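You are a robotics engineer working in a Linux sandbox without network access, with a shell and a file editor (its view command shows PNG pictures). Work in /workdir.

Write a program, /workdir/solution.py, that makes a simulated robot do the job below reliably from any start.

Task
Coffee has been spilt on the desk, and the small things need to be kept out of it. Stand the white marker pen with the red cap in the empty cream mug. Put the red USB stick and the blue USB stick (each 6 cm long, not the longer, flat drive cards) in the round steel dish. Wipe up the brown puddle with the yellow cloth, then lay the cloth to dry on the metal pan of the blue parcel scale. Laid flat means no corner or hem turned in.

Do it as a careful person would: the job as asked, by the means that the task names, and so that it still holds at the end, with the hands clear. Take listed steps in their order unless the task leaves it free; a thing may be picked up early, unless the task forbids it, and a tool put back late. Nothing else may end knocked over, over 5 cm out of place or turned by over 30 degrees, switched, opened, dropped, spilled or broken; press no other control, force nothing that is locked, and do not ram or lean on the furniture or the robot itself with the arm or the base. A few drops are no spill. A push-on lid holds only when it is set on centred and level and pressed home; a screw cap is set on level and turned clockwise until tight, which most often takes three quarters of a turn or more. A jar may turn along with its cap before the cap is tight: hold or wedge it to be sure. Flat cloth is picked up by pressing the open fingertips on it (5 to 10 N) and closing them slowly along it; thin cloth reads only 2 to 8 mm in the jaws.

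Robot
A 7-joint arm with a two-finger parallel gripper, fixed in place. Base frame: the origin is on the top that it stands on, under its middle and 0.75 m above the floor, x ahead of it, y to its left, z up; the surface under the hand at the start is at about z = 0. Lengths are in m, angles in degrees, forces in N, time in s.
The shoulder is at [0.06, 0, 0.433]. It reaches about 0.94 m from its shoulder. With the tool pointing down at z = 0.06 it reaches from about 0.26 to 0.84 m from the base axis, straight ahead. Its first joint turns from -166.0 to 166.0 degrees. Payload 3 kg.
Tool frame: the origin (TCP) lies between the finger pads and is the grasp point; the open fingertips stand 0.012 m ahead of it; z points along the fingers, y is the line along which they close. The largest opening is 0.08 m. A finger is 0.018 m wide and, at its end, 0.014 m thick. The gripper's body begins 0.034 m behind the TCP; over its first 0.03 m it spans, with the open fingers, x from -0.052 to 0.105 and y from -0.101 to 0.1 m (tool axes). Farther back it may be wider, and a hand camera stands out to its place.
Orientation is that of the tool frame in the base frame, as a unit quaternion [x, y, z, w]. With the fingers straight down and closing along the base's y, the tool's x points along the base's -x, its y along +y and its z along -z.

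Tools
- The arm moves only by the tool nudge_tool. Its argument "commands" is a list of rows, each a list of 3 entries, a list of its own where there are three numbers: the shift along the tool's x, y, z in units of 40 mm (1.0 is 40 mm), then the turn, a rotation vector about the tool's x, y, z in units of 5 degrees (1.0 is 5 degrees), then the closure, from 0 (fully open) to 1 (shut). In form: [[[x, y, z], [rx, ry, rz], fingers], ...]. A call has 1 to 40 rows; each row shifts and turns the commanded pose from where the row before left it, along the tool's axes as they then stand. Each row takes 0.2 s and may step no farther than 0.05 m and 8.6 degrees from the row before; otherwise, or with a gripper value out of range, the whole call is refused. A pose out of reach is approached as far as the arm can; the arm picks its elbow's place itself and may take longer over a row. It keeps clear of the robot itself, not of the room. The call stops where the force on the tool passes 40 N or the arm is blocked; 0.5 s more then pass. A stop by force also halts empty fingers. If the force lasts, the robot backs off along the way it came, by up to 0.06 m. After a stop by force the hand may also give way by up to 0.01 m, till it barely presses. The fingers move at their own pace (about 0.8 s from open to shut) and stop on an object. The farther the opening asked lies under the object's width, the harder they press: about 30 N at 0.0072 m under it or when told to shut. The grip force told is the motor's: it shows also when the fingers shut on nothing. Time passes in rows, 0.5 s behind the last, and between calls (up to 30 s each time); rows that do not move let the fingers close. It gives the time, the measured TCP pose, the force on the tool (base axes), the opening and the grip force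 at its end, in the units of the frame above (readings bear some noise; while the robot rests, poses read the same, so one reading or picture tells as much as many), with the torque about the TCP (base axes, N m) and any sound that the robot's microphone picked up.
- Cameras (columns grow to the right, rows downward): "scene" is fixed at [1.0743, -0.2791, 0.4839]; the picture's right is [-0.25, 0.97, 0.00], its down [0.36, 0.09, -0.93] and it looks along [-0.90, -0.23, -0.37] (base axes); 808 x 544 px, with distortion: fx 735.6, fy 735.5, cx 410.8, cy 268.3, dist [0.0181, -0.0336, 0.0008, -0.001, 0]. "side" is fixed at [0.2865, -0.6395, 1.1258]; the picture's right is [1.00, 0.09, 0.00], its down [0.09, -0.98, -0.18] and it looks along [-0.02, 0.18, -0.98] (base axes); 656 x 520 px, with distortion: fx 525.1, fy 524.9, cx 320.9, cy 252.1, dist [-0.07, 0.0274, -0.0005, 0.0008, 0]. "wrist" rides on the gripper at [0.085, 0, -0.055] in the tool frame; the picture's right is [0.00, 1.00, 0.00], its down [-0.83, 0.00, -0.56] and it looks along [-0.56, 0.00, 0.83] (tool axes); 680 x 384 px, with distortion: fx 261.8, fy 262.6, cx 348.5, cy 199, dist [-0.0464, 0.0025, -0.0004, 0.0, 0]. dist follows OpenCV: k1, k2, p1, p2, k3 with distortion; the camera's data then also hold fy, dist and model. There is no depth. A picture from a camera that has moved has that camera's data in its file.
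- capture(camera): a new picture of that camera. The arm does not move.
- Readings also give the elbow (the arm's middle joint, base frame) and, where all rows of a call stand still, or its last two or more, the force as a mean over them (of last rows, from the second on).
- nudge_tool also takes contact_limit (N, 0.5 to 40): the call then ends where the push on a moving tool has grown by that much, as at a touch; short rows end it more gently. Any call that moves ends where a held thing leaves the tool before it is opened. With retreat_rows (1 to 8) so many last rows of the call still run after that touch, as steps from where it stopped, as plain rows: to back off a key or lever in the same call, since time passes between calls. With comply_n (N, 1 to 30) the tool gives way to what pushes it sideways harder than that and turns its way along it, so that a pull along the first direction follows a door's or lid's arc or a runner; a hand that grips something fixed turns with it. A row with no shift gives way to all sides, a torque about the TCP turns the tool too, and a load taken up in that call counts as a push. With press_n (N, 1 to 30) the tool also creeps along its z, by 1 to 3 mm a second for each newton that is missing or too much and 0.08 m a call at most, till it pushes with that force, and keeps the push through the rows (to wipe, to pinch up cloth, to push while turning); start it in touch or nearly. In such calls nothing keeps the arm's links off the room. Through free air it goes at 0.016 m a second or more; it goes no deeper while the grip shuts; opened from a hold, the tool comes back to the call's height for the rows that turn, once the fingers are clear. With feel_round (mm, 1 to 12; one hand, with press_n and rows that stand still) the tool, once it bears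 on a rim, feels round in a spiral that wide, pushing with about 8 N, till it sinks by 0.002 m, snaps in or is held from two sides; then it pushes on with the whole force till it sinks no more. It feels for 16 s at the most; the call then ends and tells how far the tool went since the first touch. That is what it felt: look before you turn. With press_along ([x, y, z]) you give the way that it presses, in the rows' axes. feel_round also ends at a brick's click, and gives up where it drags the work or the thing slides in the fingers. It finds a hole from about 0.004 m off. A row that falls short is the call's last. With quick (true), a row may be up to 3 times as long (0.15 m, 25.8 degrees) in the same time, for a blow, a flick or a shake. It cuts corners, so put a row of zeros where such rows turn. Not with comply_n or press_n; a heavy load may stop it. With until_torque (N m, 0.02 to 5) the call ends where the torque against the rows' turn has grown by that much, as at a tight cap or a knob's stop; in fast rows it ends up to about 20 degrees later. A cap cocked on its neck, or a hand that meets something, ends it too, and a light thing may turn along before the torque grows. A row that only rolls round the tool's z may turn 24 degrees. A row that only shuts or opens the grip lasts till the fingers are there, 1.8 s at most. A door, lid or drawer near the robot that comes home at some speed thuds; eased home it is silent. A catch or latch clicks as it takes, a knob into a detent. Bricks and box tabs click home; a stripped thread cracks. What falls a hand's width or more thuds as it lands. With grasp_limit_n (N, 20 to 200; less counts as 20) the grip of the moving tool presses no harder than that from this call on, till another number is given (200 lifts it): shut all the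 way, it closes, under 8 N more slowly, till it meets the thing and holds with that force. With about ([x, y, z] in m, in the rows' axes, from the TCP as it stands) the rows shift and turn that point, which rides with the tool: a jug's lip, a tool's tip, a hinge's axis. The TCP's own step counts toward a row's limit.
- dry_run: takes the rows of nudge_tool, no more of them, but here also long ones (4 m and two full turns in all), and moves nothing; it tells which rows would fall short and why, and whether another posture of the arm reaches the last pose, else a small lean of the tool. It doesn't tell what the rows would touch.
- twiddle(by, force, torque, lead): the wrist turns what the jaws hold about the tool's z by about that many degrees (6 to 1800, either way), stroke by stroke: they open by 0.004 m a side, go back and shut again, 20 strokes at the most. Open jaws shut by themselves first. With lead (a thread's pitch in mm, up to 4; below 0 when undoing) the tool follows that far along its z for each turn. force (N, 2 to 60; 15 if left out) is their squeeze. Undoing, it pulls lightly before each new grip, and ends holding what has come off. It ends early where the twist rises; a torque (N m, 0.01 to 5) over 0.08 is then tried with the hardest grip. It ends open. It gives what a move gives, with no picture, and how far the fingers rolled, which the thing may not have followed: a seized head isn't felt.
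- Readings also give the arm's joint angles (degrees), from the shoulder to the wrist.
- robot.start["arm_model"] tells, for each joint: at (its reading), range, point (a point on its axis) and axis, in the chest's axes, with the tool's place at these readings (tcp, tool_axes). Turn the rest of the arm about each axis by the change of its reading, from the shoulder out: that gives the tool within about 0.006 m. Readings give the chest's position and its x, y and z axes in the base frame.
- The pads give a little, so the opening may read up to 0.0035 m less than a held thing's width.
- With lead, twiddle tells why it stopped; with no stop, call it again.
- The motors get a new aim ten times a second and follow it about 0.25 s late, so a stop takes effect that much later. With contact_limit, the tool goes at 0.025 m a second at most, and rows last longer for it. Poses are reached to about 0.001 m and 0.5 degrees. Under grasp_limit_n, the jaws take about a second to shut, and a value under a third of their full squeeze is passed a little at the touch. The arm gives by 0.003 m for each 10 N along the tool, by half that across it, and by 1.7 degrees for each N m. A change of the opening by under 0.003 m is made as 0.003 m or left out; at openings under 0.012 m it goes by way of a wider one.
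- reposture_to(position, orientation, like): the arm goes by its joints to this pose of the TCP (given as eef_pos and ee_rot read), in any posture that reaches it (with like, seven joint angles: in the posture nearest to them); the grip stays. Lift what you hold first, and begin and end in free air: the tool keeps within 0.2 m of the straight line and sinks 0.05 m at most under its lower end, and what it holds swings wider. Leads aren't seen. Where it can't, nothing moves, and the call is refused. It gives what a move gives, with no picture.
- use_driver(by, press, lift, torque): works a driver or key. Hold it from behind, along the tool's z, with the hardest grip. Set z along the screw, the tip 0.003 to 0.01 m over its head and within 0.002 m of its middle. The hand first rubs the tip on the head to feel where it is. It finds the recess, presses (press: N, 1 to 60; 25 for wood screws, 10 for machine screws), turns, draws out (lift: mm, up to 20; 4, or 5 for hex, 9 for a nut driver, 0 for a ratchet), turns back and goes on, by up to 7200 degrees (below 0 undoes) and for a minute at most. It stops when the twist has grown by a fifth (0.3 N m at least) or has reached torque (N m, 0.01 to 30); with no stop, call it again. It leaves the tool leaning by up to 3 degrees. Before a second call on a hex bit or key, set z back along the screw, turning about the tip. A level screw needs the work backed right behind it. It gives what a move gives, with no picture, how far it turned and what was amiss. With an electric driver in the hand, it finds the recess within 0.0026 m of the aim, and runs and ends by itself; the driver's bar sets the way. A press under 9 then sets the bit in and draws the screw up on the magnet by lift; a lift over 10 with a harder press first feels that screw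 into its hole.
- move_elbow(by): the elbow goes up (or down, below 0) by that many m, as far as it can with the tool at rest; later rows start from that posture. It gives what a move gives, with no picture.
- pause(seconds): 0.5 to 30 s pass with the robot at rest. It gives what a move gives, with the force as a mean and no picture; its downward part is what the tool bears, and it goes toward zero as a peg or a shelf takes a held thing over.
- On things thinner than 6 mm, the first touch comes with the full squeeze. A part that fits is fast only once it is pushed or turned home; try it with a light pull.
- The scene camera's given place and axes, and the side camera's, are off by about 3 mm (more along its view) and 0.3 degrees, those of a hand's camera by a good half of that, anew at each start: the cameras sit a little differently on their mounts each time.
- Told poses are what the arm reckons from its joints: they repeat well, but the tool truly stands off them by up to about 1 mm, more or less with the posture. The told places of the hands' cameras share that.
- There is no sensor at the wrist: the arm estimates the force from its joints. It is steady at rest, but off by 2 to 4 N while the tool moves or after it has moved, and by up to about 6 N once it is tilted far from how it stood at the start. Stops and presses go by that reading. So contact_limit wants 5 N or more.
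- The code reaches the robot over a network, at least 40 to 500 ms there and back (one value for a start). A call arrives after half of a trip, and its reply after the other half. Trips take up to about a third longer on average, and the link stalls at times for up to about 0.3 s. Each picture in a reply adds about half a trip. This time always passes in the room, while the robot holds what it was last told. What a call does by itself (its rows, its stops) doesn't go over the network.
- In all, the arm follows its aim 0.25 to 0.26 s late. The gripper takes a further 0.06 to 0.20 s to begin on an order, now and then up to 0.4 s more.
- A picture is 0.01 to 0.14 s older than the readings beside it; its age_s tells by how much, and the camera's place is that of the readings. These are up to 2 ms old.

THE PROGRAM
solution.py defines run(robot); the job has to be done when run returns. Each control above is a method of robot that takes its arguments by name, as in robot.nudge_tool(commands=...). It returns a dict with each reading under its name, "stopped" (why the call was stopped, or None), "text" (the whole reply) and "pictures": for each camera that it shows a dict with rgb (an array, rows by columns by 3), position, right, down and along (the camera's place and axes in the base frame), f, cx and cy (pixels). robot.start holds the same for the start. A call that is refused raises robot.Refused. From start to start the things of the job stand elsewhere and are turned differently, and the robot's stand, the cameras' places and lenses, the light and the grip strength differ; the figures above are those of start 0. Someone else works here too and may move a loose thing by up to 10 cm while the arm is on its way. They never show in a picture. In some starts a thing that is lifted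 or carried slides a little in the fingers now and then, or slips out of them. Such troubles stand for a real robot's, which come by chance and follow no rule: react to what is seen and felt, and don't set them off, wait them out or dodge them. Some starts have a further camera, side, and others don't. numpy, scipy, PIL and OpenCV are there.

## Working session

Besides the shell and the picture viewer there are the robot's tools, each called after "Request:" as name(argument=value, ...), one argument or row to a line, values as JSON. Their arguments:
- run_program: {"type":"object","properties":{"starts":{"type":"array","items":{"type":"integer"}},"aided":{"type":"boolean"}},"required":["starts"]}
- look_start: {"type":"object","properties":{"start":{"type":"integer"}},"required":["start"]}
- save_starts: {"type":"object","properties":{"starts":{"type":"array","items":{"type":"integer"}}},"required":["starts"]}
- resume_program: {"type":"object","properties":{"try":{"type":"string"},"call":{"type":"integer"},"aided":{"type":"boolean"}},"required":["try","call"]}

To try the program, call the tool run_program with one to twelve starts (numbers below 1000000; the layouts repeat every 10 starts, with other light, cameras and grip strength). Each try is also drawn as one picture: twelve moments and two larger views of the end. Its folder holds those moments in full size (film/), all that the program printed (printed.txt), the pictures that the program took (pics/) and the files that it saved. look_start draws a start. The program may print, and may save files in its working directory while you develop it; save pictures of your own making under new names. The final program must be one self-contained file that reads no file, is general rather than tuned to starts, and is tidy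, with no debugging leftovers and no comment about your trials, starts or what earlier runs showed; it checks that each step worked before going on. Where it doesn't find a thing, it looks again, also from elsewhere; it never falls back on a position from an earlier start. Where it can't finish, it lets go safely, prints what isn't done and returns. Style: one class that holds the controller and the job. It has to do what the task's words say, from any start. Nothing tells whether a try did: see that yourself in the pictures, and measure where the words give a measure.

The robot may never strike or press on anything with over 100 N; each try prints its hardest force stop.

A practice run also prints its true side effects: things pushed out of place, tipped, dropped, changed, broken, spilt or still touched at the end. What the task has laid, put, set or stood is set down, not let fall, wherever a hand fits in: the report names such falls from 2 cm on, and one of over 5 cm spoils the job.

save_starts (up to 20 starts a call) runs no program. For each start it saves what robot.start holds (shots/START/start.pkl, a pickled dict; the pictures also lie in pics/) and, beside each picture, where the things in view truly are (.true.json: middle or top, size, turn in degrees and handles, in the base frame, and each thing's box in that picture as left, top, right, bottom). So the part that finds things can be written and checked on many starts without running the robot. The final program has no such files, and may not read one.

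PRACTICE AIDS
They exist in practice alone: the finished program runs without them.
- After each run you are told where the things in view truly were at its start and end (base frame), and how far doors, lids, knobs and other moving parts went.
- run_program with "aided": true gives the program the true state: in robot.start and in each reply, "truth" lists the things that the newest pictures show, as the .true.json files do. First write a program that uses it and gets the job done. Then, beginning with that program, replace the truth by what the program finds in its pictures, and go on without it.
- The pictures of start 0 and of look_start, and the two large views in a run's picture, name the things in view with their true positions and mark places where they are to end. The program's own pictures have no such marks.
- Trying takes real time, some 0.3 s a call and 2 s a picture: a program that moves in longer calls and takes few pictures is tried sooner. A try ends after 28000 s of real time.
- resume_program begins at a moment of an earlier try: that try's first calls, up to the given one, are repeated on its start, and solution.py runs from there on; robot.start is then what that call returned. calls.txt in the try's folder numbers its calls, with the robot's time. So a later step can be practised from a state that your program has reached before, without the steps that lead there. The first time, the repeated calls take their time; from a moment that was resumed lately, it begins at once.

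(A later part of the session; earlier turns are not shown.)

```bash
                        low = placed(np.vstack([body[[0, 2]], grasp.load]), rest)
                        room = cKDTree(np.vstack(others)).query(low[:, :2])[0].min() - 0.009
                        cost += max(0.006 - room, 0) / 0.001
                    over = shifted(rest, 0.055 * UP)
                    yield Record(cost=cost, rest=rest, over=over, poses=[over, rest],
                                 tight=[(shifted(rest, 0.012 * UP), body)])

    def stow_stick(self, name):
        self.locate("dish")
        grasp = self.choose(list(self.stick_grasps(self.locate(name))))
        self.pick(name, grasp)
        self.snap()
        plan = self.choose(list(self.stick_rests(grasp)))
        self.travel(plan.over, stride=0.03)
        self.check_hold()
        self.snap()
        if self.lower(shifted(plan.rest, -0.008 * UP), expected=0.012) > 0.026:
            raise RuntimeError(f"the {name} did not get down into the dish")
        self.move(shifted(self.pose, 0.002 * UP))
        self.release(0.012)
        self.move(plan.over, stride=0.02)
        if not self.stick_in_dish(name):
            raise RuntimeError(f"the {name} is not in the dish")

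    def stick_in_dish(self, name):
        dish = self.things["dish"]
        pictures = self.look_at(dish.centre)
        patch = common_patch(pictures, STICKS[name], dish.centre, 0.064, [0.01])
        if patch is None or patch.area < 400e-6:
            return False
        self.note("stowed " + name, patch)
        return True

    # ------------------------------------------------------------------------------ the cloth
    # It is held by the middle of one hem. side is +1 if the rest of it then trails along the
    # tool's y axis, and -1 if it trails the other way.

    def pinch_cloth(self):
        cloth = self.locate("cloth")
        plans = []
        for corner, hem in zip(cloth.corners, cloth.hems):
            middle = corner + hem / 2
            lead = heading(hem) + 90
            lead += 180 * (unit(lead) @ (middle - cloth.centre) < 0)
            beside = cloth.points[abs((cloth.points - middle[:2]) @ unit(lead + 90)[:2]) < 0.01]
            middle += unit(lead) * ((beside - middle[:2]) @ unit(lead)[:2]).max()
            for side in (-1, 1):
                pinch = (middle - PINCH_INSET * unit(lead) + FINGERTIP * UP, hand(lead + 90 * side))
                above = shifted(pinch, 0.06 * UP)
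                plans.append(Record(cost=0.0, pinch=pinch, above=above, side=side, lead=lead,
                                    poses=[above, pinch], tight=[(pinch, hand_balls(PINCH_GAP))]))
        plan = self.choose(plans)
        self.gap = PINCH_GAP
        self.travel(plan.above)
        self.snap()
        self.move(shifted(plan.pinch, 0.012 * UP), stride=0.02)
        self.lower(shifted(plan.pinch, -0.01 * UP), expected=0.014)
        self.set_gap(PINCH_GAP, rows=2, press_n=7)
        self.set_gap(0.0, rows=8, press_n=7)
        self.take("cloth", (0.001, 0.02), np.array([(x, 0, z, 0.025) for x in (-0.05, 0, 0.05)
                                                    for z in (0.05, 0.09, 0.13)]))
        self.held.side = plan.side
        trail = -unit(plan.lead)
        self.move(shifted(plan.pinch, 0.04 * trail + 0.09 * UP),
                  shifted(plan.pinch, 0.07 * trail + 0.17 * UP), stride=0.025)
        self.check_hold()
        self.snap()

    def drape_poses(self, end, side, run=0.165):
        """From hanging free to lying stretched out, with the fingers at the pose end."""
        trail = unit(heading(side * end[1][:, 1]))
        return [shifted(end, back * run * trail + up * UP) for back, up in
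                ((1.0, 0.15), (0.88, 0.106), (0.44, 0.066), (0.03, 0.044), (0.0, 0.03), (0.0, 0.006))]

    def drape(self, end, side, run=0.165):
        first, *rest = self.drape_poses(end, side, run)
        self.travel(first, stride=0.025)
        self.check_hold()
        self.snap()
        self.move(*rest, stride=0.015)
        self.check_hold()
        self.snap()

    def find_puddle(self):
        stains = find_stains(self.overview, square(self.middle, 0.6, 0.002), 200e-6)
        for stain in stains[:3]:
            pictures = self.look_at(stain.centre, slant=22)
            close = find_stains(pictures, square(stain.centre, 0.1, 0.001), 200e-6)
            if close:
                return close[0]
        raise RuntimeError("the puddle is nowhere to be seen")

    def strokes(self, stain):
        """Ways to wipe to and fro over a stain."""
        side = self.held.side
        for lead in range(0, 360, 15):
            ahead, across = unit(lead), unit(lead + 90)
            spots = stain.points - stain.centre[:2]
            length, width = spots @ ahead[:2], spots @ across[:2]
            lanes = np.linspace(0.55 * width.min(), 0.55 * width.max(), 3)
            ends = (length.min() - 0.015, length.max() + 0.005)
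            centre = at_height(stain.centre, FINGERTIP + CLOTH_THICK)
            swept = slab(centre, lead, (ends[0] - 0.15, ends[1] + 0.03), (-0.09, 0.09), 0.005)[::3]
            overhang = sum((swept @ edge.normal > edge.offset).mean() for edge in self.edges)
            snag = (self.obstacles.query(swept)[0] < 0.012).mean()
            for pitch in (0, -10, 10):
                rotation = hand(lead + 90 * side, pitch)
                start = (centre + (ends[0] - 0.025) * ahead + lanes[0] * across, rotation)
                path = [(centre + out * ahead + lane * across, rotation)
                        for number, lane in enumerate(lanes) for out in ends[::(-1) ** number]]
                yield Record(cost=20 * overhang + 100 * snag + abs(pitch) / 8, start=start, path=path,
                             poses=[self.drape_poses(start, side, 0.11)[0], start, *path],
                             tight=[(pose, hand_balls(0.004)) for pose in (start, path[1], path[-1])])

    def wipe_puddle(self):
        puddle = self.things["puddle"] = self.find_puddle()
        self.locate("pan")
        self.pinch_cloth()
        plan = self.choose(list(self.strokes(puddle)))
        self.drape(plan.start, self.held.side, 0.11)
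        self.lower(shifted(plan.start, -0.006 * UP), expected=0.012)
        level = (self.pose[0][2] - plan.start[0][2]) * UP
        self.move(*[shifted(pose, level) for pose in plan.path], stride=0.011, press_n=6)
        self.snap()
        self.snap("scene")
        trail = self.held.side * self.pose[1][:, 1]
        self.move(shifted(self.pose, 0.03 * trail + 0.09 * UP),
                  shifted(self.pose, 0.05 * trail + 0.185 * UP), stride=0.025)
        self.check_hold()
        self.snap()
        self.snap("scene")

    def lay_cloth(self):
        pan, side = self.things["pan"], self.held.side
        plans = []
        for turn in (180, 90, -90, 0):
            lead = pan.yaw + turn
            for pitch in (0, -10, 10):
                end = (pan.centre + 0.042 * unit(lead) + (FINGERTIP + CLOTH_THICK) * UP,
                       hand(lead + 90 * side, pitch))
                poses = self.drape_poses(end, side)
                plans.append(Record(cost=3.0 * (turn != 180) + abs(pitch) / 5, end=end, poses=poses,
                                    tight=[(pose, hand_balls(PINCH_GAP)[4:]) for pose in poses[2::3]]))
        plan = self.choose(plans)
        self.drape(plan.end, side)
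        self.release(PINCH_GAP)
        self.move(shifted(self.pose, 0.06 * UP), stride=0.015)
        self.look_at(pan.centre)

    # ------------------------------------------------------------------------------ the whole

    def attempt(self, step, *arguments, tries=4):
        for _ in range(tries):
            try:
                step(*arguments)
                return True
            except (RuntimeError, self.robot.Refused) as trouble:
                print(f"Trouble: {trouble}.")
                try:
                    self.let_go()
                except (RuntimeError, self.robot.Refused) as more:
                    print(f"Trouble: {more}.")
        return False

    def run(self):
        steps = [("look the desk over", self.survey),
                 ("stand the marker in the mug", self.stand_marker),
                 ("put the red USB stick in the dish", self.stow_stick, "red stick"),
                 ("put the blue USB stick in the dish", self.stow_stick, "blue stick"),
                 ("wipe up the puddle", self.wipe_puddle),
                 ("lay the cloth flat on the scale", self.lay_cloth)]
        undone = [text for text, *step in steps if not self.attempt(*step)]
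        print("Not done: " + "; ".join(undone) + "." if undone else "The job is done.")


def run(robot):
    DeskTidier(robot).run()
E
cat > src/z_debug.py <<'E'


# ---- development hooks (not part of the final file)
import time as _time, traceback as _tb, pickle as _pk
_LOG = []
def _log(*a):
    _LOG.append(' '.join(str(x) for x in a)); open('log.txt', 'w').write('\n'.join(_LOG) + '\n')
def _f(v):
    if isinstance(v, tuple) and len(v) == 2 and getattr(v[1], 'shape', 0) == (3, 3):
        return '<%s y%d t%d>' % (_f(v[0]), heading(v[1][:, 1]) - 90, np.degrees(np.arcsin(np.clip(v[1][2, 0], -1, 1))))
    if isinstance(v, np.ndarray): return str((v * 1000).round().astype(int).tolist()).replace(' ', '') if v.size <= 3 else '..'
    if isinstance(v, (float, np.floating)): return '%.4g' % v
    if isinstance(v, Record): return '{' + ' '.join(k + '=' + _f(x) for k, x in vars(v).items() if k not in ('poses', 'tight', 'points', 'load', 'near', 'above', 'away', 'over', 'path', 'outline', 'hems', 'corners', 'width')) + '}'
    if isinstance(v, dict): return 'pic'
    if isinstance(v, (list, tuple)): return '[' + ','.join(_f(x) for x in v) + ']' if len(v) < 5 else '[%d]' % len(v)
    return getattr(v, '__name__', str(v))
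class _Spy:
    def __init__(s, r): s.r = r; s.start = r.start; s.Refused = r.Refused; s.n = 0; s.seen = {}; s.last = r.start; s.caps = []; s.truth(r.start)
    def truth(s, rep):
        k = 0
        for t in rep.get('truth') or []:
            n = t['name']
            if 'centre' not in t or n not in ('marker pen', 'usb stick', 'yellow microfibre cloth', 'mug', 'steel parts dish', 'parcel scale'): continue
            if n == 'usb stick': k += 1; n += str(k)
            d = str([t.get(x) for x in ('centre', 'yaw', 'tilt', 'own_corners', 'top_z', 'lies_open') if x in t]).replace(' ', '')
            if s.seen.get(n) != d: s.seen[n] = d; _log('        TRUE', n, d)
    def __getattr__(s, name):
        def call(**k):
            rep = getattr(s.r, name)(**k); s.n += 1
            if 'eef_pos' in rep:
                s.last = rep
                _log('    #%d' % s.n, 't', rep['time'], len(k.get('commands', [])), {a: b for a, b in k.items() if a != 'commands'} or '', _f((np.array(rep['eef_pos']), Rotation.from_quat(rep['ee_rot']).as_matrix())), 'F', rep['ft_force'], 'gap', rep['finger_gap'], rep['gripper_force'], 'q', str([round(j) for j in rep['joint angles']]).replace(' ', ''), (rep['stopped'] or '')[:70], [l for l in rep['text'].split('\n') if 'sound' in l or 'heard' in l] or '')
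            elif name == 'dry_run':
                if 'short' in rep['text']: _log('    #%d dry' % s.n, rep['text'][:160])
            else:
                _log('    #%d cap%d' % (s.n, len(s.caps)), k['camera']); s.truth(rep)
                s.caps.append(dict(cam=k['camera'], n=s.n, truth=rep.get('truth'), **{x: s.last.get(x) for x in ('eef_pos', 'ee_rot', 'finger_gap')})); _pk.dump(s.caps, open('caps.pkl', 'wb'))
            return rep
        return call
def _wrap(name):
    f = getattr(DeskTidier, name)
    def g(self, *a, **k):
        t = _time.process_time()
        if name in _STEPS: _log('>>', name, *[_f(x) for x in a])
        try: r = f(self, *a, **k)
        except Exception as e:
            _log('!!', name, repr(e)[:150]); raise
        if name not in _STEPS: _log('  =', name, *[x for x in a if isinstance(x, str)], _f(r), 'cpu%.1f' % (_time.process_time() - t))
        if name == 'survey': _log('  back', self.back, 'edges', _f(self.edges), 'walls', len(self.walls), {k: _f(v) for k, v in self.things.items()})
        return r
    setattr(DeskTidier, name, g)
_STEPS = [n for n in ('survey', 'stand_marker', 'stow_stick', 'wipe_puddle', 'lay_cloth', 'let_go', 'pinch_cloth', 'locate', 'pick', 'shift_cloth', 'spread_cloth') if hasattr(DeskTidier, n)]
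for _n in _STEPS + ['choose', 'measure', 'guesses', 'still_there', 'lower', 'marker_in_mug', 'stick_in_dish', 'find_puddle', 'held_marker', 'recheck', 'stain_left', 'see_cloth']:
    if hasattr(DeskTidier, _n): _wrap(_n)
def run(robot):
    job = DeskTidier(_Spy(robot))
    try: _main(job)
    except Exception: _log(_tb.format_exc()); print(_tb.format_exc()[-400:])
    np.save('raised.npy', job.raised.astype(np.float32))
def _main(job): job.run()
E
cat > build.sh <<'E'
#!/bin/sh
# build.sh [debug [extra.py]]
cd /workdir; cat src/a_head.py src/b_vision.py src/c_arm.py src/d_job.py > solution.py
[ -n "$1" ] && cat src/z_debug.py >> solution.py
[ -n "$2" ] && cat $2 >> solution.py
python3 -c "import solution"
E
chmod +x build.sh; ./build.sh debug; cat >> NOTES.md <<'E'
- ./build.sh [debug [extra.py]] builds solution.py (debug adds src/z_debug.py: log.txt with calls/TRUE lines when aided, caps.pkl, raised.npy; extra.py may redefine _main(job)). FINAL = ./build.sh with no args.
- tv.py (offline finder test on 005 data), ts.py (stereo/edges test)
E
python3 - <<'E'
from solution import *
import pickle,time
rec=pickle.load(open('runs/005_start11/rec.pkl','rb'))
arm=arm_model({'arm_model':rec[0],'chest position':[0,0,0.433]})
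st=posture(arm,np.array(rec[1]['joint angles'])); t=time.time(); n=0
print(hand(0).round(2),hand(0,20).round(2))
for r in rec[2::2]:
    pose=(np.array(r['eef_pos']),Rotation.from_quat(r['ee_rot']).as_matrix())
    for p in between(arm,st.pose,pose,0.07,16): st=follow(arm,st,p); n+=1
    print((1000*(posture(arm,np.array(r['joint angles'])).pose[0]-pose[0])).round(1),(st.joints-r['joint angles']).round())
print((time.time()-t)/n)
E
```

```text
[[-1.  0.  0.]
 [ 0.  1.  0.]
 [-0.  0. -1.]] [[-0.94  0.   -0.34]
 [ 0.    1.    0.  ]
 [ 0.34  0.   -0.94]]
[0.1 0.5 0.3] [ 0.  0. -0.  0. -0. -0. -0.]
[ 0.2 -0.3  0.2] [ 2. -0. -2.  0. -1.  0.  1.]
[-0.1 -0.2 -0.3] [ 2. -0. -3. -0.  0.  0.  0.]
[ 0.2 -0.5  0.3] [ 2.  1. -2. -0.  1.  0. -1.]
[-0.1  0.   0. ] [ 1.  0. -1. -0.  1.  0. -0.]
[-0.2  0.3 -0.3] [ 1.  1. -2. -0.  1.  0. -1.]
[-0.1  0.5 -0.8] [ 1.  0. -1. -0.  1.  0. -1.]
[0.7 0.5 0.2] [ 2.  1. -2. -0.  2.  1. -1.]
[ 0.6 -0.1  0.5] [ 3.  1. -2. -0.  1.  0. -1.]
[0.  0.2 0.2] [ 8.  0. -7.  0.  3. -0. -2.]
[-0.1  0.2  0.2] [ 2.  1. -2. -0.  3.  1. -1.]
0.00048112257933005307
```

```bash
cd /workdir && cat build.sh && wc -l src/*.py && cat src/a_head.py src/b_vision.py
```

```text
#!/bin/sh
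# build.sh [debug [extra.py]]
cd /workdir; cat src/a_head.py src/b_vision.py src/c_arm.py src/d_job.py > solution.py
[ -n "$1" ] && cat src/z_debug.py >> solution.py
[ -n "$2" ] && cat $2 >> solution.py
python3 -c "import solution"
   58 src/a_head.py
  424 src/b_vision.py
  124 src/c_arm.py
  720 src/d_job.py
   60 src/z_debug.py
 1386 total
"""Clear a marker and two USB sticks off a desk, wipe up a puddle and lay the cloth on a scale.

Things are found with the hand's camera, in pictures redrawn as seen from straight above at the
height of the feature that is sought. Grasps are chosen for their clearance from what the camera
has seen, and every step is checked by sight or by feel before the next one begins.
Lengths are in m and angles in degrees, in the robot's base frame unless said otherwise.
"""
from itertools import combinations
from types import SimpleNamespace as Record

import cv2
import numpy as np
from scipy import ndimage
from scipy.signal import fftconvolve
from scipy.spatial import cKDTree
from scipy.spatial.transform import Rotation

UP = np.array([0.0, 0.0, 1.0])

# The things of the job.
MARKER_LENGTH, MARKER_RADIUS = 0.135, 0.009
MARKER_CAP_AT, MARKER_PLUG_AT = 0.044, -0.064    # middles of its two red parts, from its middle
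STICK_BODY, STICK_HEIGHT = (0.045, 0.018), 0.009
MUG_RADIUS, MUG_RIM, MUG_FLOOR = 0.039, 0.095, 0.007
DISH_RADIUS, DISH_RIM = 0.073, 0.042
PAN_SIZE, PAN_TOP = (0.160, 0.166), 0.032         # towards the scale's panel, and across
PANEL_DEPTH, PANEL_TOP = 0.047, 0.022
CLOTH_SIDE, CLOTH_THICK = 0.157, 0.004

# The robot.
FULL_GAP = 0.08
FINGERTIP = 0.012                                 # how far the fingertips stand ahead of the TCP
STAND = Record(front=0.15, back=-0.25, side=0.215, top=0.10)


# ---------------------------------------------------------------------------------- geometry

def unit(angle):
    """The level unit vector with this heading."""
    return np.array([np.cos(np.radians(angle)), np.sin(np.radians(angle)), 0.0])


def heading(vector):
    return float(np.degrees(np.arctan2(vector[1], vector[0])))


def wrap(angle, period=360.0):
    return (angle + period / 2) % period - period / 2


def at_height(point, z):
    return np.array([point[0], point[1], z], float)


def apart(a, b):
    """The level distance between two points."""
    return float(np.hypot(a[0] - b[0], a[1] - b[1]))


# ---------------------------------------------------------------------------------- pictures

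def project(picture, points):
    """Pixel columns and rows of points; far outside the picture for those out of view."""
    rays = np.asarray(points, float) - picture["position"]
    depth = rays @ picture["along"]
    ahead = depth > 1e-3
    depth = np.where(ahead, depth, 1.0)
    x, y = rays @ picture["right"] / depth, rays @ picture["down"] / depth
    k1, k2, p1, p2, k3 = picture.get("dist", (0.0,) * 5)
    r2 = x * x + y * y
    gain = 1 + r2 * (k1 + r2 * (k2 + r2 * k3))
    u = picture["f"] * (x * gain + 2 * p1 * x * y + p2 * (r2 + 2 * x * x))
    v = picture.get("fy", picture["f"]) * (y * gain + p1 * (r2 + 2 * y * y) + 2 * p2 * x * y)
    pixels = np.stack([u + picture["cx"], v + picture["cy"]], axis=-1)
    return np.where((ahead & (r2 < 4.0))[..., None], pixels, -1e4)


def finger_mask(picture, position, rotation, gap):
    """The pixels of a hand picture that the fingers hide."""
    mask = np.zeros(picture["rgb"].shape[:2], np.uint8)
    sections = [(0.015, -0.002, 0.017, 0.012), (-0.008, -0.002, 0.018, 0.012),
                (-0.022, 0.004, 0.033, 0.014), (-0.04, 0.004, 0.036, 0.016)]
    for side in (-1, 1):
        for pair in zip(sections, sections[1:]):
            corners = [(x, side * (gap / 2 + y), z) for z, inner, outer, half in pair
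                       for x in (-half, half) for y in (inner, outer)]
            pixels = project(picture, position + np.array(corners) @ rotation.T)
            pixels = pixels[pixels[:, 0] > -1e3].astype(np.int32)
            if len(pixels) > 2:
                cv2.fillConvexPoly(mask, cv2.convexHull(pixels), 1)
    return mask > 0


def grey_gains(pictures):
    """Channel gains that turn the desk, the commonest nearly grey surface, truly grey."""
    pixels = np.concatenate([cv2.blur(p["rgb"].astype(np.float32), (7, 7))[::6, ::6].reshape(-1, 3)
                             for p in pictures])
    high, low = pixels.max(axis=1), pixels.min(axis=1)
    grey = pixels[(low > 20) & (high < 200) & (low > 0.72 * high)]
    if len(grey) < 100:
        return np.ones(3, np.float32)
    return np.median(grey.mean(axis=1, keepdims=True) / grey, axis=0).astype(np.float32)


def square(centre, half, cell):
    """A square grid on the desk: columns run along x, rows along y."""
    return Record(origin=np.asarray(centre[:2], float) - half, cell=cell,
                  size=int(round(2 * half / cell)) + 1)


def grid_point(grid, column, row, z):
    return at_height(grid.origin + grid.cell * np.array([column, row]), z)


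def sample(image, grid, points):
    """The values of a grid's image at points."""
    cells = np.rint((np.asarray(points)[..., :2] - grid.origin) / grid.cell).astype(int)
    cells = np.clip(cells, 0, grid.size - 1)
    return image[cells[..., 1], cells[..., 0]]


def top_view(picture, grid, z):
    """The picture redrawn on the level plane at height z, and the cells that it shows."""
    steps = np.arange(grid.size) * grid.cell
    x, y = np.meshgrid(grid.origin[0] + steps, grid.origin[1] + steps)
    pixels = project(picture, np.stack([x, y, np.full_like(x, z)], axis=-1)).astype(np.float32)
    image = cv2.remap(picture["image"], pixels, None, cv2.INTER_LINEAR,
                      borderMode=cv2.BORDER_REPLICATE)
    shown = cv2.remap(picture["clear"].astype(np.uint8), pixels, None, cv2.INTER_NEAREST)
    return image, shown > 0


def shrink(mask, cells):
    return cv2.erode(mask.astype(np.uint8), disc(cells)) > 0


def grow(mask, cells):
    return cv2.dilate(mask.astype(np.uint8), disc(cells)) > 0


def disc(cells):
    return cv2.getStructuringElement(cv2.MORPH_ELLIPSE, (2 * cells + 1, 2 * cells + 1))


# ---------------------------------------------------------------------------------- colours

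def warmth(image):
    """Red level, saturation and hue (0 red, 1 yellow) of the warm colours in an image."""
    red, green, blue = cv2.split(cv2.GaussianBlur(image, (0, 0), 1.0))
    return red, (red - blue) / (red + 6), (green - blue) / np.maximum(red - blue, 1)


def is_red(image):
    level, saturation, hue = warmth(image)
    return ((level > 18) & (saturation > np.interp(level, (60, 200), (0.4, 0.22)))
            & (hue < np.interp(level, (40, 90), (0.27, 0.23))))


def is_blue(image):
    red, green, blue = cv2.split(cv2.GaussianBlur(image, (0, 0), 1.0))
    return (blue - red > 0.3 * (blue + 6)) & (blue - green > 0.52 * (blue - red))


def is_slate(image):
    red, _, blue = cv2.split(cv2.GaussianBlur(image, (0, 0), 1.0))
    return blue - red > 0.07 * (blue + 6)


def is_yellow(image):
    level, saturation, hue = warmth(image)
    least = np.interp(level, (30, 60, 170, 210, 250), (0.62, 0.66, 0.55, 0.38, 0.22))
    return (level > 25) & (saturation > least) & (hue > np.interp(level, (170, 230), (0.56, 0.76)))


def is_brown(image):
    level, saturation, hue = warmth(image)
    return (level < 110) & (saturation > 0.33) & (hue > 0.1) & (hue < 0.52)


def is_beige(image):
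    """Cream and beige: the mug, the floor and the walls."""
    _, saturation, hue = warmth(image)
    return (saturation > 0.14) & (hue > 0.4) & (hue < 1.1) & ~is_yellow(image)


def colour_share(pictures, colour, grid, z):
    """For each cell, the share of the pictures showing it that show it in this colour."""
    votes, count = np.zeros((2, grid.size, grid.size), np.float32)
    for picture in pictures:
        image, shown = top_view(picture, grid, z)
        votes += colour(image) & shown
        count += shown
    return votes / np.maximum(count, 1), count


def blobs(mask, shown, grid, z, least_area):
    """The connected patches of a mask, each with its place, size and direction."""
    labels, _ = ndimage.label(mask & shown)
    inside = shrink(np.pad(shown[1:-1, 1:-1], 1), 2)
    found = []
    for number, box in enumerate(ndimage.find_objects(labels), 1):
        patch = ndimage.binary_fill_holes(labels[box] == number)
        area = patch.sum() * grid.cell ** 2
        if area < max(least_area, 3 * grid.cell ** 2):
            continue
        rows, columns = np.nonzero(patch)
        points = grid.origin + grid.cell * np.c_[columns + box[1].start, rows + box[0].start]
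        spread, axes = np.linalg.eigh(np.cov(points.T))
        width, length = np.sqrt(12 * np.maximum(spread, 0))
        found.append(Record(centre=at_height(points.mean(axis=0), z), yaw=heading(axes[:, 1]),
                            length=length, width=width, area=area, points=points,
                            whole=bool(inside[box][patch].all())))
    return found


def colour_blobs(picture, colour, grid, z, least_area):
    image, shown = top_view(picture, grid, z)
    return blobs(colour(image), shown, grid, z, least_area)


# ---------------------------------------------------------------------------------- outlines

def edge_field(pictures, grid, z):
    """The edges that the pictures agree on at height z, as doubled-angle complex numbers."""
    total = np.zeros((grid.size, grid.size), np.complex64)
    count = np.zeros(total.shape, np.float32)
    for picture in pictures:
        image, shown = top_view(picture, grid, z)
        shown = shrink(shown, 2)
        level = cv2.GaussianBlur(np.log(image + 12), (0, 0), 0.0012 / grid.cell)
        along_y, along_x = np.gradient(level, 1000 * grid.cell, axis=(0, 1))
        doubled = ((along_x + 1j * along_y) ** 2).mean(axis=2)
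        total += shown * doubled / (np.abs(doubled) + 0.02 ** 2)
        count += shown
    return total / np.maximum(count, min(2, len(pictures)))


def outline_fit(field, weight, normal):
    """How well an outline, given by its weights and normals, fits at each cell: 1 at best."""
    kernel = weight * np.exp(-2j * normal) / weight.sum()
    return fftconvolve(field, kernel[::-1, ::-1], mode="same").real


def offsets(reach, cell):
    steps = np.arange(-int(reach / cell) - 3, int(reach / cell) + 4) * cell
    return np.meshgrid(steps, steps)


def ring_fit(field, cell, radii):
    x, y = offsets(max(radii) + 0.003, cell)
    weight = sum(np.exp(-0.5 * ((np.hypot(x, y) - r) / (0.7 * cell)) ** 2) for r in radii)
    return outline_fit(field, weight, np.arctan2(y, x))


def rectangle_fit(field, cell, size, yaw):
    x, y = offsets(np.hypot(*size) / 2, cell)
    cos, sin, _ = unit(yaw)
    ends, sides = abs(cos * x + sin * y) - size[0] / 2, abs(cos * y - sin * x) - size[1] / 2
    weight = np.exp(-0.5 * (np.maximum(ends, sides) / (0.8 * cell)) ** 2)
    return outline_fit(field, weight, np.radians(yaw + 90 * (sides > ends)))


def peak(score, grid, z):
    row, column = np.unravel_index(np.argmax(score), score.shape)
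    return Record(centre=grid_point(grid, column, row, z), score=float(score[row, column]))


def local_mean(image, radius, cell):
    kernel = disc(int(radius / cell)).astype(np.float32)
    return cv2.filter2D(image, -1, kernel / kernel.sum())


# ---------------------------------------------------------------------------------- things

def find_mug(pictures, grid):
    """The mug: a rim of the right size at the right height, and cream inside."""
    rim = ring_fit(edge_field(pictures, grid, MUG_RIM - 0.001), grid.cell,
                   (MUG_RADIUS, MUG_RADIUS - 0.0045))
    cream = local_mean(colour_share(pictures, is_beige, grid, MUG_RIM)[0], 0.033, grid.cell)
    mug = peak(rim * np.clip(cream / 0.45, 0, 1), grid, MUG_RIM)
    return mug if mug.score > 0.4 else None


def find_dish(pictures, grid):
    """The dish: a rim of the right size at the right height."""
    rim = ring_fit(edge_field(pictures, grid, DISH_RIM - 0.001), grid.cell,
                   (DISH_RADIUS, DISH_RADIUS - 0.004))
    dish = peak(rim, grid, DISH_RIM)
    return dish if dish.score > 0.3 else None


def find_pan(pictures, grid):
    """The scale's pan; yaw points from its middle to the blue panel."""
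    field = edge_field(pictures, grid, PAN_TOP - 0.001)

    def best(yaws, size):
        fits = [(peak(rectangle_fit(field, grid.cell, size, yaw), grid, PAN_TOP), yaw)
                for yaw in yaws]
        return max(fits, key=lambda fit: fit[0].score)

    pan, yaw = best(np.arange(0, 90, 2.5), (np.mean(PAN_SIZE),) * 2)
    slate, _ = colour_share(pictures, is_slate, grid, PANEL_TOP)
    low_edges = edge_field(pictures, grid, PANEL_TOP)

    def panel_fit(side):
        strip = np.array([[pan.centre + out * unit(side) + across * unit(side + 90)
                           for across in np.arange(-0.075, 0.076, 0.003)]
                          for out in PAN_SIZE[0] / 2 + np.arange(0.01, PANEL_DEPTH + 0.004, 0.002)])
        lines = (sample(low_edges, grid, strip) * np.exp(-2j * np.radians(side))).real
        return sample(slate, grid, strip[6:]).mean() + lines[6:].mean()

    yaw = max(yaw + 90.0 * np.arange(4), key=panel_fit)
    pan, pan_yaw = best(yaw + np.arange(-2, 2.1, 0.5), PAN_SIZE)
    pan.yaw = wrap(pan_yaw)
    return pan if pan.score > 0.4 else None


def find_markers(picture, grid, z=MARKER_RADIUS):
    """Lying markers: a red cap, a pale barrel and a red plug in line; yaw points to the cap."""
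    image, shown = top_view(picture, grid, z)
    reds = blobs(is_red(image), shown, grid, z, 25e-6)
    found = []
    for cap in reds:
        if not (0.03 < cap.length < 0.07 and 0.012 < cap.width < 0.036):
            continue
        for plug in reds:
            miss = abs(apart(cap.centre, plug.centre) - (MARKER_CAP_AT - MARKER_PLUG_AT))
            yaw = heading(cap.centre - plug.centre)
            if plug.area > 0.6 * cap.area or miss > 0.011 or abs(wrap(yaw - cap.yaw, 180)) > 25:
                continue
            barrel = plug.centre + np.linspace(0.012, 0.075, 22)[:, None] * unit(yaw)
            pale = np.percentile(sample(image, grid, barrel)[:, 1], 25)
            if pale < min(45, 1.7 * np.median(sample(image, grid, cap.points)[:, 1])):
                continue
            middle = (cap.centre + plug.centre - (MARKER_CAP_AT + MARKER_PLUG_AT) * unit(yaw)) / 2
            found.append(Record(centre=middle, yaw=yaw, whole=cap.whole and plug.whole,
                                misfit=miss + abs(cap.width - 0.02) + 0.3 / pale))
    return sorted(found, key=lambda marker: marker.misfit)


def find_sticks(picture, colour, grid, z=STICK_HEIGHT / 2):
    """Patches of a colour that have the size of a USB stick's body, the best fitting first."""
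    found = []
    for blob in colour_blobs(picture, colour, grid, z, 300e-6):
        ray = blob.centre - picture["position"]
        smear = 0.7 * STICK_HEIGHT * ray / abs(ray[2])
        long = blob.length - np.hypot(STICK_BODY[0], smear @ unit(blob.yaw))
        wide = blob.width - STICK_BODY[1] - abs(smear @ unit(blob.yaw + 90))
        blob.misfit = abs(long) + abs(wide)
        if -0.011 < long < 0.013 and abs(wide) < 0.008:
            found.append(blob)
    return sorted(found, key=lambda stick: stick.misfit)


def agree(sightings):
    """Merge sightings of the same thing; those seen most often come first."""
    groups = []
    for sighting in sorted(sightings, key=lambda s: s.misfit):
        for group in groups:
            if apart(group[0].centre, sighting.centre) < 0.015:
                group.append(sighting)
                break
        else:
            groups.append([sighting])
    return [group[0] for group in sorted(groups, key=len, reverse=True)]


def find_cloth(pictures, grid, z=CLOTH_THICK):
    """The yellow patch that is most like the cloth, with its outline and four corners."""
    share, count = colour_share(pictures, is_yellow, grid, z)
    cells = max(1, round(0.003 / grid.cell))
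    mask = grow(shrink(shrink(grow(share >= 0.5, cells), cells), cells), cells)
    patches = [patch for patch in blobs(mask, count > 0, grid, z, 0.15 * CLOTH_SIDE ** 2)
               if patch.area < 1.5 * CLOTH_SIDE ** 2]
    if not patches:
        return None
    cloth = min(patches, key=lambda p: abs(p.length - CLOTH_SIDE) + abs(p.width - CLOTH_SIDE))
    hull = cv2.convexHull(cloth.points.astype(np.float32))
    cloth.outline = cv2.approxPolyDP(hull, 0.001, True)[:, 0].astype(float)
    corners = max((cloth.outline[list(four)] for four in combinations(range(len(cloth.outline)), 4)),
                  key=lambda quad: cv2.contourArea(quad.astype(np.float32)), default=None)
    if corners is None:
        return None
    cloth.corners = np.c_[corners, np.full(4, z)]
    cloth.hems = np.roll(cloth.corners, -1, axis=0) - cloth.corners
    cloth.yaw = np.degrees(np.angle(((cloth.hems[:, 0] + 1j * cloth.hems[:, 1]) ** 4).sum())) / 4
    spans = np.r_[np.linalg.norm(cloth.hems, axis=1),
                  np.linalg.norm(corners[:2] - corners[2:], axis=1) / np.sqrt(2)]
    cloth.spread = min(spans.min() / CLOTH_SIDE, cloth.area / CLOTH_SIDE ** 2)
    return cloth


def find_stains(pictures, grid, least_area):
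    """Brown patches on the desk, the largest first."""
    share, count = colour_share(pictures, is_brown, grid, 0.0)
    mask = grow(shrink(share >= 0.5, 1), 1)
    stains = blobs(mask, count >= min(2, len(pictures)), grid, 0.0, least_area)
    return sorted(stains, key=lambda stain: -stain.area)


# ---------------------------------------------------------------------------------- the room

def raised_points(pictures):
    """Points on things that stand above the desk, by stereo from pictures taken side by side."""
    first = pictures[0]
    eye = np.asarray(first["position"], float)
    cell = eye[2] / 170
    grid = square(eye + 1.3 * eye[2] * np.asarray(first["along"]), 300 * cell, cell)

    def detail(picture):
        image, shown = top_view(picture, grid, 0.0)
        level = np.log(image + 12)
        fine = cv2.GaussianBlur(level, (0, 0), 0.8) - cv2.GaussianBlur(level, (0, 0), 3.0)
        return fine * shrink(shown, 4)[..., None]

    def power(a, b):
        return cv2.blur(cv2.transform(a * b, np.full((1, 3), 1 / 3)), (7, 7))

    reference, *others = [detail(picture) for picture in pictures]
    own = power(reference, reference)
    heights = eye[2] * (1 - 1 / np.arange(0.94, eye[2] / max(eye[2] - 0.15, 0.4 * eye[2]), 0.025))
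    match = np.ones((len(heights), grid.size, grid.size), np.float32)
    for picture, other in zip(pictures[1:], others):
        lens = np.asarray(picture["position"], float)
        for layer, z in zip(match, heights):
            near, far = 1 - z / eye[2], lens[2] / (lens[2] - z)
            corner = lens[:2] + far * (eye[:2] + near * (grid.origin - eye[:2]) - lens[:2])
            warp = np.c_[near * far * np.eye(2), (corner - grid.origin) / cell]
            moved = cv2.warpAffine(other, warp, own.shape,
                                   flags=cv2.INTER_LINEAR | cv2.WARP_INVERSE_MAP)
            np.minimum(layer, 2 * power(reference, moved) / (own + power(moved, moved) + 2e-4),
                       out=layer)
    level, best = match.argmax(axis=0), match.max(axis=0)
    rows, columns = np.nonzero((best > 0.72) & (own > 0.04 ** 2) & (heights[level] > 0.014)
                               & ((reference ** 2).mean(axis=2) > 0.6 * own))
    level = level[rows, columns]
    elsewhere = abs(np.arange(len(heights))[:, None] - level) > 4
    sure = best[rows, columns] > 0.2 + np.where(elsewhere, match[:, rows, columns], 0).max(axis=0)
    z = heights[level][:, None]
    places = eye[:2] + (grid.origin + cell * np.c_[columns, rows] - eye[:2]) * (1 - z / eye[2])
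    points = np.c_[places, z][sure]
    if not len(points):
        return points
    return points[cKDTree(points).query_ball_point(points, 0.009, return_length=True) >= 12]


def desk_edges(pictures, grid):
    """The edges of the desk that are in view, each as an outward normal and an offset along it."""
    beige, count = colour_share(pictures, is_beige, grid, 0.0)
    beyond = grow(shrink(beige > 0.6, 5), 5)
    desk = grow(shrink((beige <= 0.6) & (count > 0), 3), 3)
    border = grid.origin + grid.cell * np.argwhere(grow(beyond, 1) & grow(desk, 1))[:, ::-1]
    top = grid.origin + grid.cell * np.argwhere(desk & (count > 1))[:, ::-1]
    if not len(border) or not len(top):
        return []

    def edge(angle):
        normal = unit(angle)[:2]
        facing = border[sample(beyond, grid, border + 0.012 * normal)] @ normal
        facing = np.sort(facing[facing > np.percentile(top[::20] @ normal, 85)])
        if not len(facing):
            return Record(length=0.0)
        votes = np.searchsorted(facing, facing + 0.005) - np.searchsorted(facing, facing - 0.005)
        return Record(normal=unit(angle), offset=facing[votes.argmax()],
                      length=votes.max() * grid.cell / 2)

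    longest = max(np.arange(0, 360, 0.5), key=lambda angle: edge(angle).length)
    return [side for side in map(edge, longest + 90.0 * np.arange(4)) if side.length > 0.08]


def common_patch(pictures, colour, centre, radius, heights):
    """Where, near a centre, all the pictures agree best on a patch of a colour."""
    grid = square(centre, radius, 0.001)
    best = None
    for z in heights:
        share, count = colour_share(pictures, colour, grid, z)
        agreed = (share > 0.99) & (disc(grid.size // 2) > 0)
        for patch in blobs(agreed, count > 1, grid, z, 40e-6):
            if best is None or patch.area > best.area:
                best = patch
    return best
```

```bash
cd /workdir && cat src/c_arm.py src/z_debug.py
```

```text
# ---------------------------------------------------------------------------------- the arm
# A pose is a pair: the TCP's position, and a matrix whose columns are the tool's axes.

def hand(yaw, pitch=0.0):
    """Fingers down with the camera looking towards yaw; pitch swings them to the camera's side."""
    return Rotation.from_euler("ZY", [yaw, 180 + pitch], degrees=True).as_matrix()


def shifted(pose, by):
    return pose[0] + by, pose[1]


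def arm_model(readings):
    model = readings["arm_model"]
    axes, chest = np.array(model["axis"]), np.array(readings["chest position"])
    return Record(at=np.array(model["at"]), limits=np.array(model["range"]), chest=chest,
                  points=np.array(model["point"]), axes=axes, tcp=np.array(model["tcp"]),
                  tool=np.array(model["tool_axes"]).T, shoulder=chest + model["point"][0],
                  crosses=[np.cross(np.eye(3), axis / np.linalg.norm(axis)) for axis in axes])


def bearing(arm, point):
    return heading(point - arm.shoulder)


def posture(arm, joints):
    """The tool's pose and each joint's point and axis at these joint angles."""
    turn, shift, points, axes = np.eye(3), arm.chest, [], []
    for point, axis, cross, angle in zip(arm.points, arm.axes, arm.crosses,
                                         np.radians(joints - arm.at)):
        points.append(turn @ point + shift)
        axes.append(turn @ axis)
        turn = turn + turn @ (np.sin(angle) * cross + (1 - np.cos(angle)) * cross @ cross)
        shift = points[-1] - turn @ point
    return Record(joints=joints, pose=(turn @ arm.tcp + shift, turn @ arm.tool),
                  points=np.array(points), axes=np.array(axes))


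def follow(arm, state, pose):
    """The posture that reaches a nearby pose with the least motion, or None."""
    for _ in range(14):
        twist = pose[1] @ state.pose[1].T
        error = np.r_[pose[0] - state.pose[0], 0.1 * (twist - twist.T)[[2, 0, 1], [1, 2, 0]]]
        if np.linalg.norm(error) < 0.002:
            return state
        jacobian = np.c_[np.cross(state.axes, state.pose[0] - state.points), 0.2 * state.axes].T
        ease = np.clip(abs(arm.limits - state.joints[:, None]).min(axis=1) / 15, 0.15, 1)
        step = ease * (jacobian.T @ np.linalg.solve(ease * jacobian @ jacobian.T + 2e-4 * np.eye(6),
                                                    error))
        step = np.degrees(step) / max(1.0, abs(step).max() / 0.4)
        state = posture(arm, np.clip(state.joints + step, *arm.limits.T))
    return None


def between(arm, start, goal, stride, turn):
    """Poses from start (left out) to goal, turning the way round that the wrist allows."""
    def split(pose):
        axis = np.cross(-UP, pose[1][:, 2])
        tilt = axis * np.arccos(np.clip(-pose[1][2, 2], -1, 1)) / max(np.linalg.norm(axis), 1e-9)
        yaw = heading(-Rotation.from_rotvec(-tilt).apply(pose[1][:, 0]))
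        middle = bearing(arm, pose[0]) - arm.limits[-1].mean()
        return np.r_[pose[0], tilt, np.radians(middle + wrap(yaw - middle))]

    a, b = split(start), split(goal)
    if abs(b[6] - a[6]) > np.radians(335):
        b[6] -= np.sign(b[6] - a[6]) * 2 * np.pi
    swing = np.degrees(np.linalg.norm(b[3:6] - a[3:6]) + abs(b[6] - a[6]))
    count = int(np.ceil(max(np.linalg.norm(b[:3] - a[:3]) / stride, swing / turn, 1)))
    steps = np.linspace(a, b, count + 1)[1:]
    turns = Rotation.from_rotvec(steps[:, 3:6]) * Rotation.from_rotvec(steps[:, 6:] * UP)
    return list(zip(steps[:, :3], turns.as_matrix() @ hand(0)))


def along(arm, poses, stride, turn):
    return [pose for start, goal in zip(poses, poses[1:])
            for pose in between(arm, start, goal, stride, turn)]


def hand_balls(gap):
    """Balls (x, y, z in the tool's frame, and radius) that stand for the hand and its camera."""
    balls = [(0, side * (gap / 2 + out), z, radius) for side in (-1, 1)
             for out, z, radius in ((0.007, 0.004, 0.009), (0.016, -0.018, 0.013))]
    balls += [(0, y, -0.054, 0.021) for y in np.linspace(-0.084, 0.084, 9)]
    balls += [(0, y, -0.082, 0.029) for y in np.linspace(-0.075, 0.075, 7)]
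    balls += [(-0.036, 0, -0.052, 0.02), (-0.036, 0, -0.075, 0.02),
              (0.093, 0, -0.062, 0.026), (0.055, 0, -0.085, 0.016),
              (0, 0.08, -0.12, 0.026), (-0.052, -0.052, -0.14, 0.032),
              (0, 0, -0.13, 0.052), (0, 0, -0.19, 0.058), (0, 0, -0.24, 0.058)]
    return np.array(balls)


def arm_balls(state):
    """Balls that stand for the wrist, the forearm and the elbow."""
    elbow, wrist = state.points[3], state.points[5]
    knee = wrist - state.axes[4] * ((wrist - elbow) @ state.axes[4])
    balls = [np.r_[wrist + share * (knee - wrist), 0.065] for share in (0, 0.25, 0.5, 0.75)]
    balls += [np.r_[wrist + 0.075 * state.axes[5], 0.055], np.r_[elbow, 0.1]]
    return np.array(balls)


def placed(balls, pose):
    return np.c_[pose[0] + balls[:, :3] @ pose[1].T, balls[:, 3]]


def ring(centre, radius, z):
    return np.array([at_height(centre, z) + radius * unit(angle)
                     for angle in np.arange(0, 360, np.degrees(0.005 / radius))])


def slab(centre, yaw, ahead, across, z):
    """Points that fill a level rectangle, given by its extents along and across a heading."""
    return np.array([at_height(centre, z) + a * unit(yaw) + b * unit(yaw + 90)
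                     for a in np.linspace(*ahead, int(np.ptp(ahead) / 0.008) + 2)
                     for b in np.linspace(*across, int(np.ptp(across) / 0.008) + 2)])


def columns_under(points):
    """The given points, thinned out, and all that lies between them and the desk."""
    points = points[np.argsort(-points[:, 2])]
    tops = points[np.unique(np.rint(points[:, :2] / 0.005), axis=0, return_index=True)[1]]
    layers = np.vstack([tops - drop * UP for drop in np.arange(0, tops[:, 2].max(), 0.01)])
    return layers[layers[:, 2] > 0]



# ---- development hooks (not part of the final file)
import time as _time, traceback as _tb, pickle as _pk
_LOG = []
def _log(*a):
    _LOG.append(' '.join(str(x) for x in a)); open('log.txt', 'w').write('\n'.join(_LOG) + '\n')
def _f(v):
    if isinstance(v, tuple) and len(v) == 2 and getattr(v[1], 'shape', 0) == (3, 3):
        return '<%s y%d t%d>' % (_f(v[0]), heading(v[1][:, 1]) - 90, np.degrees(np.arcsin(np.clip(v[1][2, 0], -1, 1))))
    if isinstance(v, np.ndarray): return str((v * 1000).round().astype(int).tolist()).replace(' ', '') if v.size <= 3 else '..'
    if isinstance(v, (float, np.floating)): return '%.4g' % v
    if isinstance(v, Record): return '{' + ' '.join(k + '=' + _f(x) for k, x in vars(v).items() if k not in ('poses', 'tight', 'points', 'load', 'near', 'above', 'away', 'over', 'path', 'outline', 'hems', 'corners', 'width')) + '}'
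    if isinstance(v, dict): return 'pic'
    if isinstance(v, (list, tuple)): return '[' + ','.join(_f(x) for x in v) + ']' if len(v) < 5 else '[%d]' % len(v)
    return getattr(v, '__name__', str(v))
class _Spy:
    def __init__(s, r): s.r = r; s.start = r.start; s.Refused = r.Refused; s.n = 0; s.seen = {}; s.last = r.start; s.caps = []; s.truth(r.start)
    def truth(s, rep):
        k = 0
        for t in rep.get('truth') or []:
            n = t['name']
            if 'centre' not in t or n not in ('marker pen', 'usb stick', 'yellow microfibre cloth', 'mug', 'steel parts dish', 'parcel scale'): continue
            if n == 'usb stick': k += 1; n += str(k)
            d = str([t.get(x) for x in ('centre', 'yaw', 'tilt', 'own_corners', 'top_z', 'lies_open') if x in t]).replace(' ', '')
            if s.seen.get(n) != d: s.seen[n] = d; _log('        TRUE', n, d)
    def __getattr__(s, name):
        def call(**k):
            rep = getattr(s.r, name)(**k); s.n += 1
            if 'eef_pos' in rep:
                s.last = rep
                _log('    #%d' % s.n, 't', rep['time'], len(k.get('commands', [])), {a: b for a, b in k.items() if a != 'commands'} or '', _f((np.array(rep['eef_pos']), Rotation.from_quat(rep['ee_rot']).as_matrix())), 'F', rep['ft_force'], 'gap', rep['finger_gap'], rep['gripper_force'], 'q', str([round(j) for j in rep['joint angles']]).replace(' ', ''), (rep['stopped'] or '')[:70], [l for l in rep['text'].split('\n') if 'sound' in l or 'heard' in l] or '')
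            elif name == 'dry_run':
                if 'short' in rep['text']: _log('    #%d dry' % s.n, rep['text'][:160])
            else:
                _log('    #%d cap%d' % (s.n, len(s.caps)), k['camera']); s.truth(rep)
                s.caps.append(dict(cam=k['camera'], n=s.n, truth=rep.get('truth'), **{x: s.last.get(x) for x in ('eef_pos', 'ee_rot', 'finger_gap')})); _pk.dump(s.caps, open('caps.pkl', 'wb'))
            return rep
        return call
def _wrap(name):
    f = getattr(DeskTidier, name)
    def g(self, *a, **k):
        t = _time.process_time()
        if name in _STEPS: _log('>>', name, *[_f(x) for x in a])
        try: r = f(self, *a, **k)
        except Exception as e:
            _log('!!', name, repr(e)[:150]); raise
        if name not in _STEPS: _log('  =', name, *[x for x in a if isinstance(x, str)], _f(r), 'cpu%.1f' % (_time.process_time() - t))
        if name == 'survey': _log('  back', self.back, 'edges', _f(self.edges), 'walls', len(self.walls), {k: _f(v) for k, v in self.things.items()})
        return r
    setattr(DeskTidier, name, g)
_STEPS = [n for n in ('survey', 'stand_marker', 'stow_stick', 'wipe_puddle', 'lay_cloth', 'let_go', 'pinch_cloth', 'locate', 'pick', 'shift_cloth', 'spread_cloth') if hasattr(DeskTidier, n)]
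for _n in _STEPS + ['choose', 'measure', 'guesses', 'still_there', 'lower', 'marker_in_mug', 'stick_in_dish', 'find_puddle', 'held_marker', 'recheck', 'stain_left', 'see_cloth']:
    if hasattr(DeskTidier, _n): _wrap(_n)
def run(robot):
    job = DeskTidier(_Spy(robot))
    try: _main(job)
    except Exception: _log(_tb.format_exc()); print(_tb.format_exc()[-400:])
    np.save('raised.npy', job.raised.astype(np.float32))
def _main(job): job.run()
```

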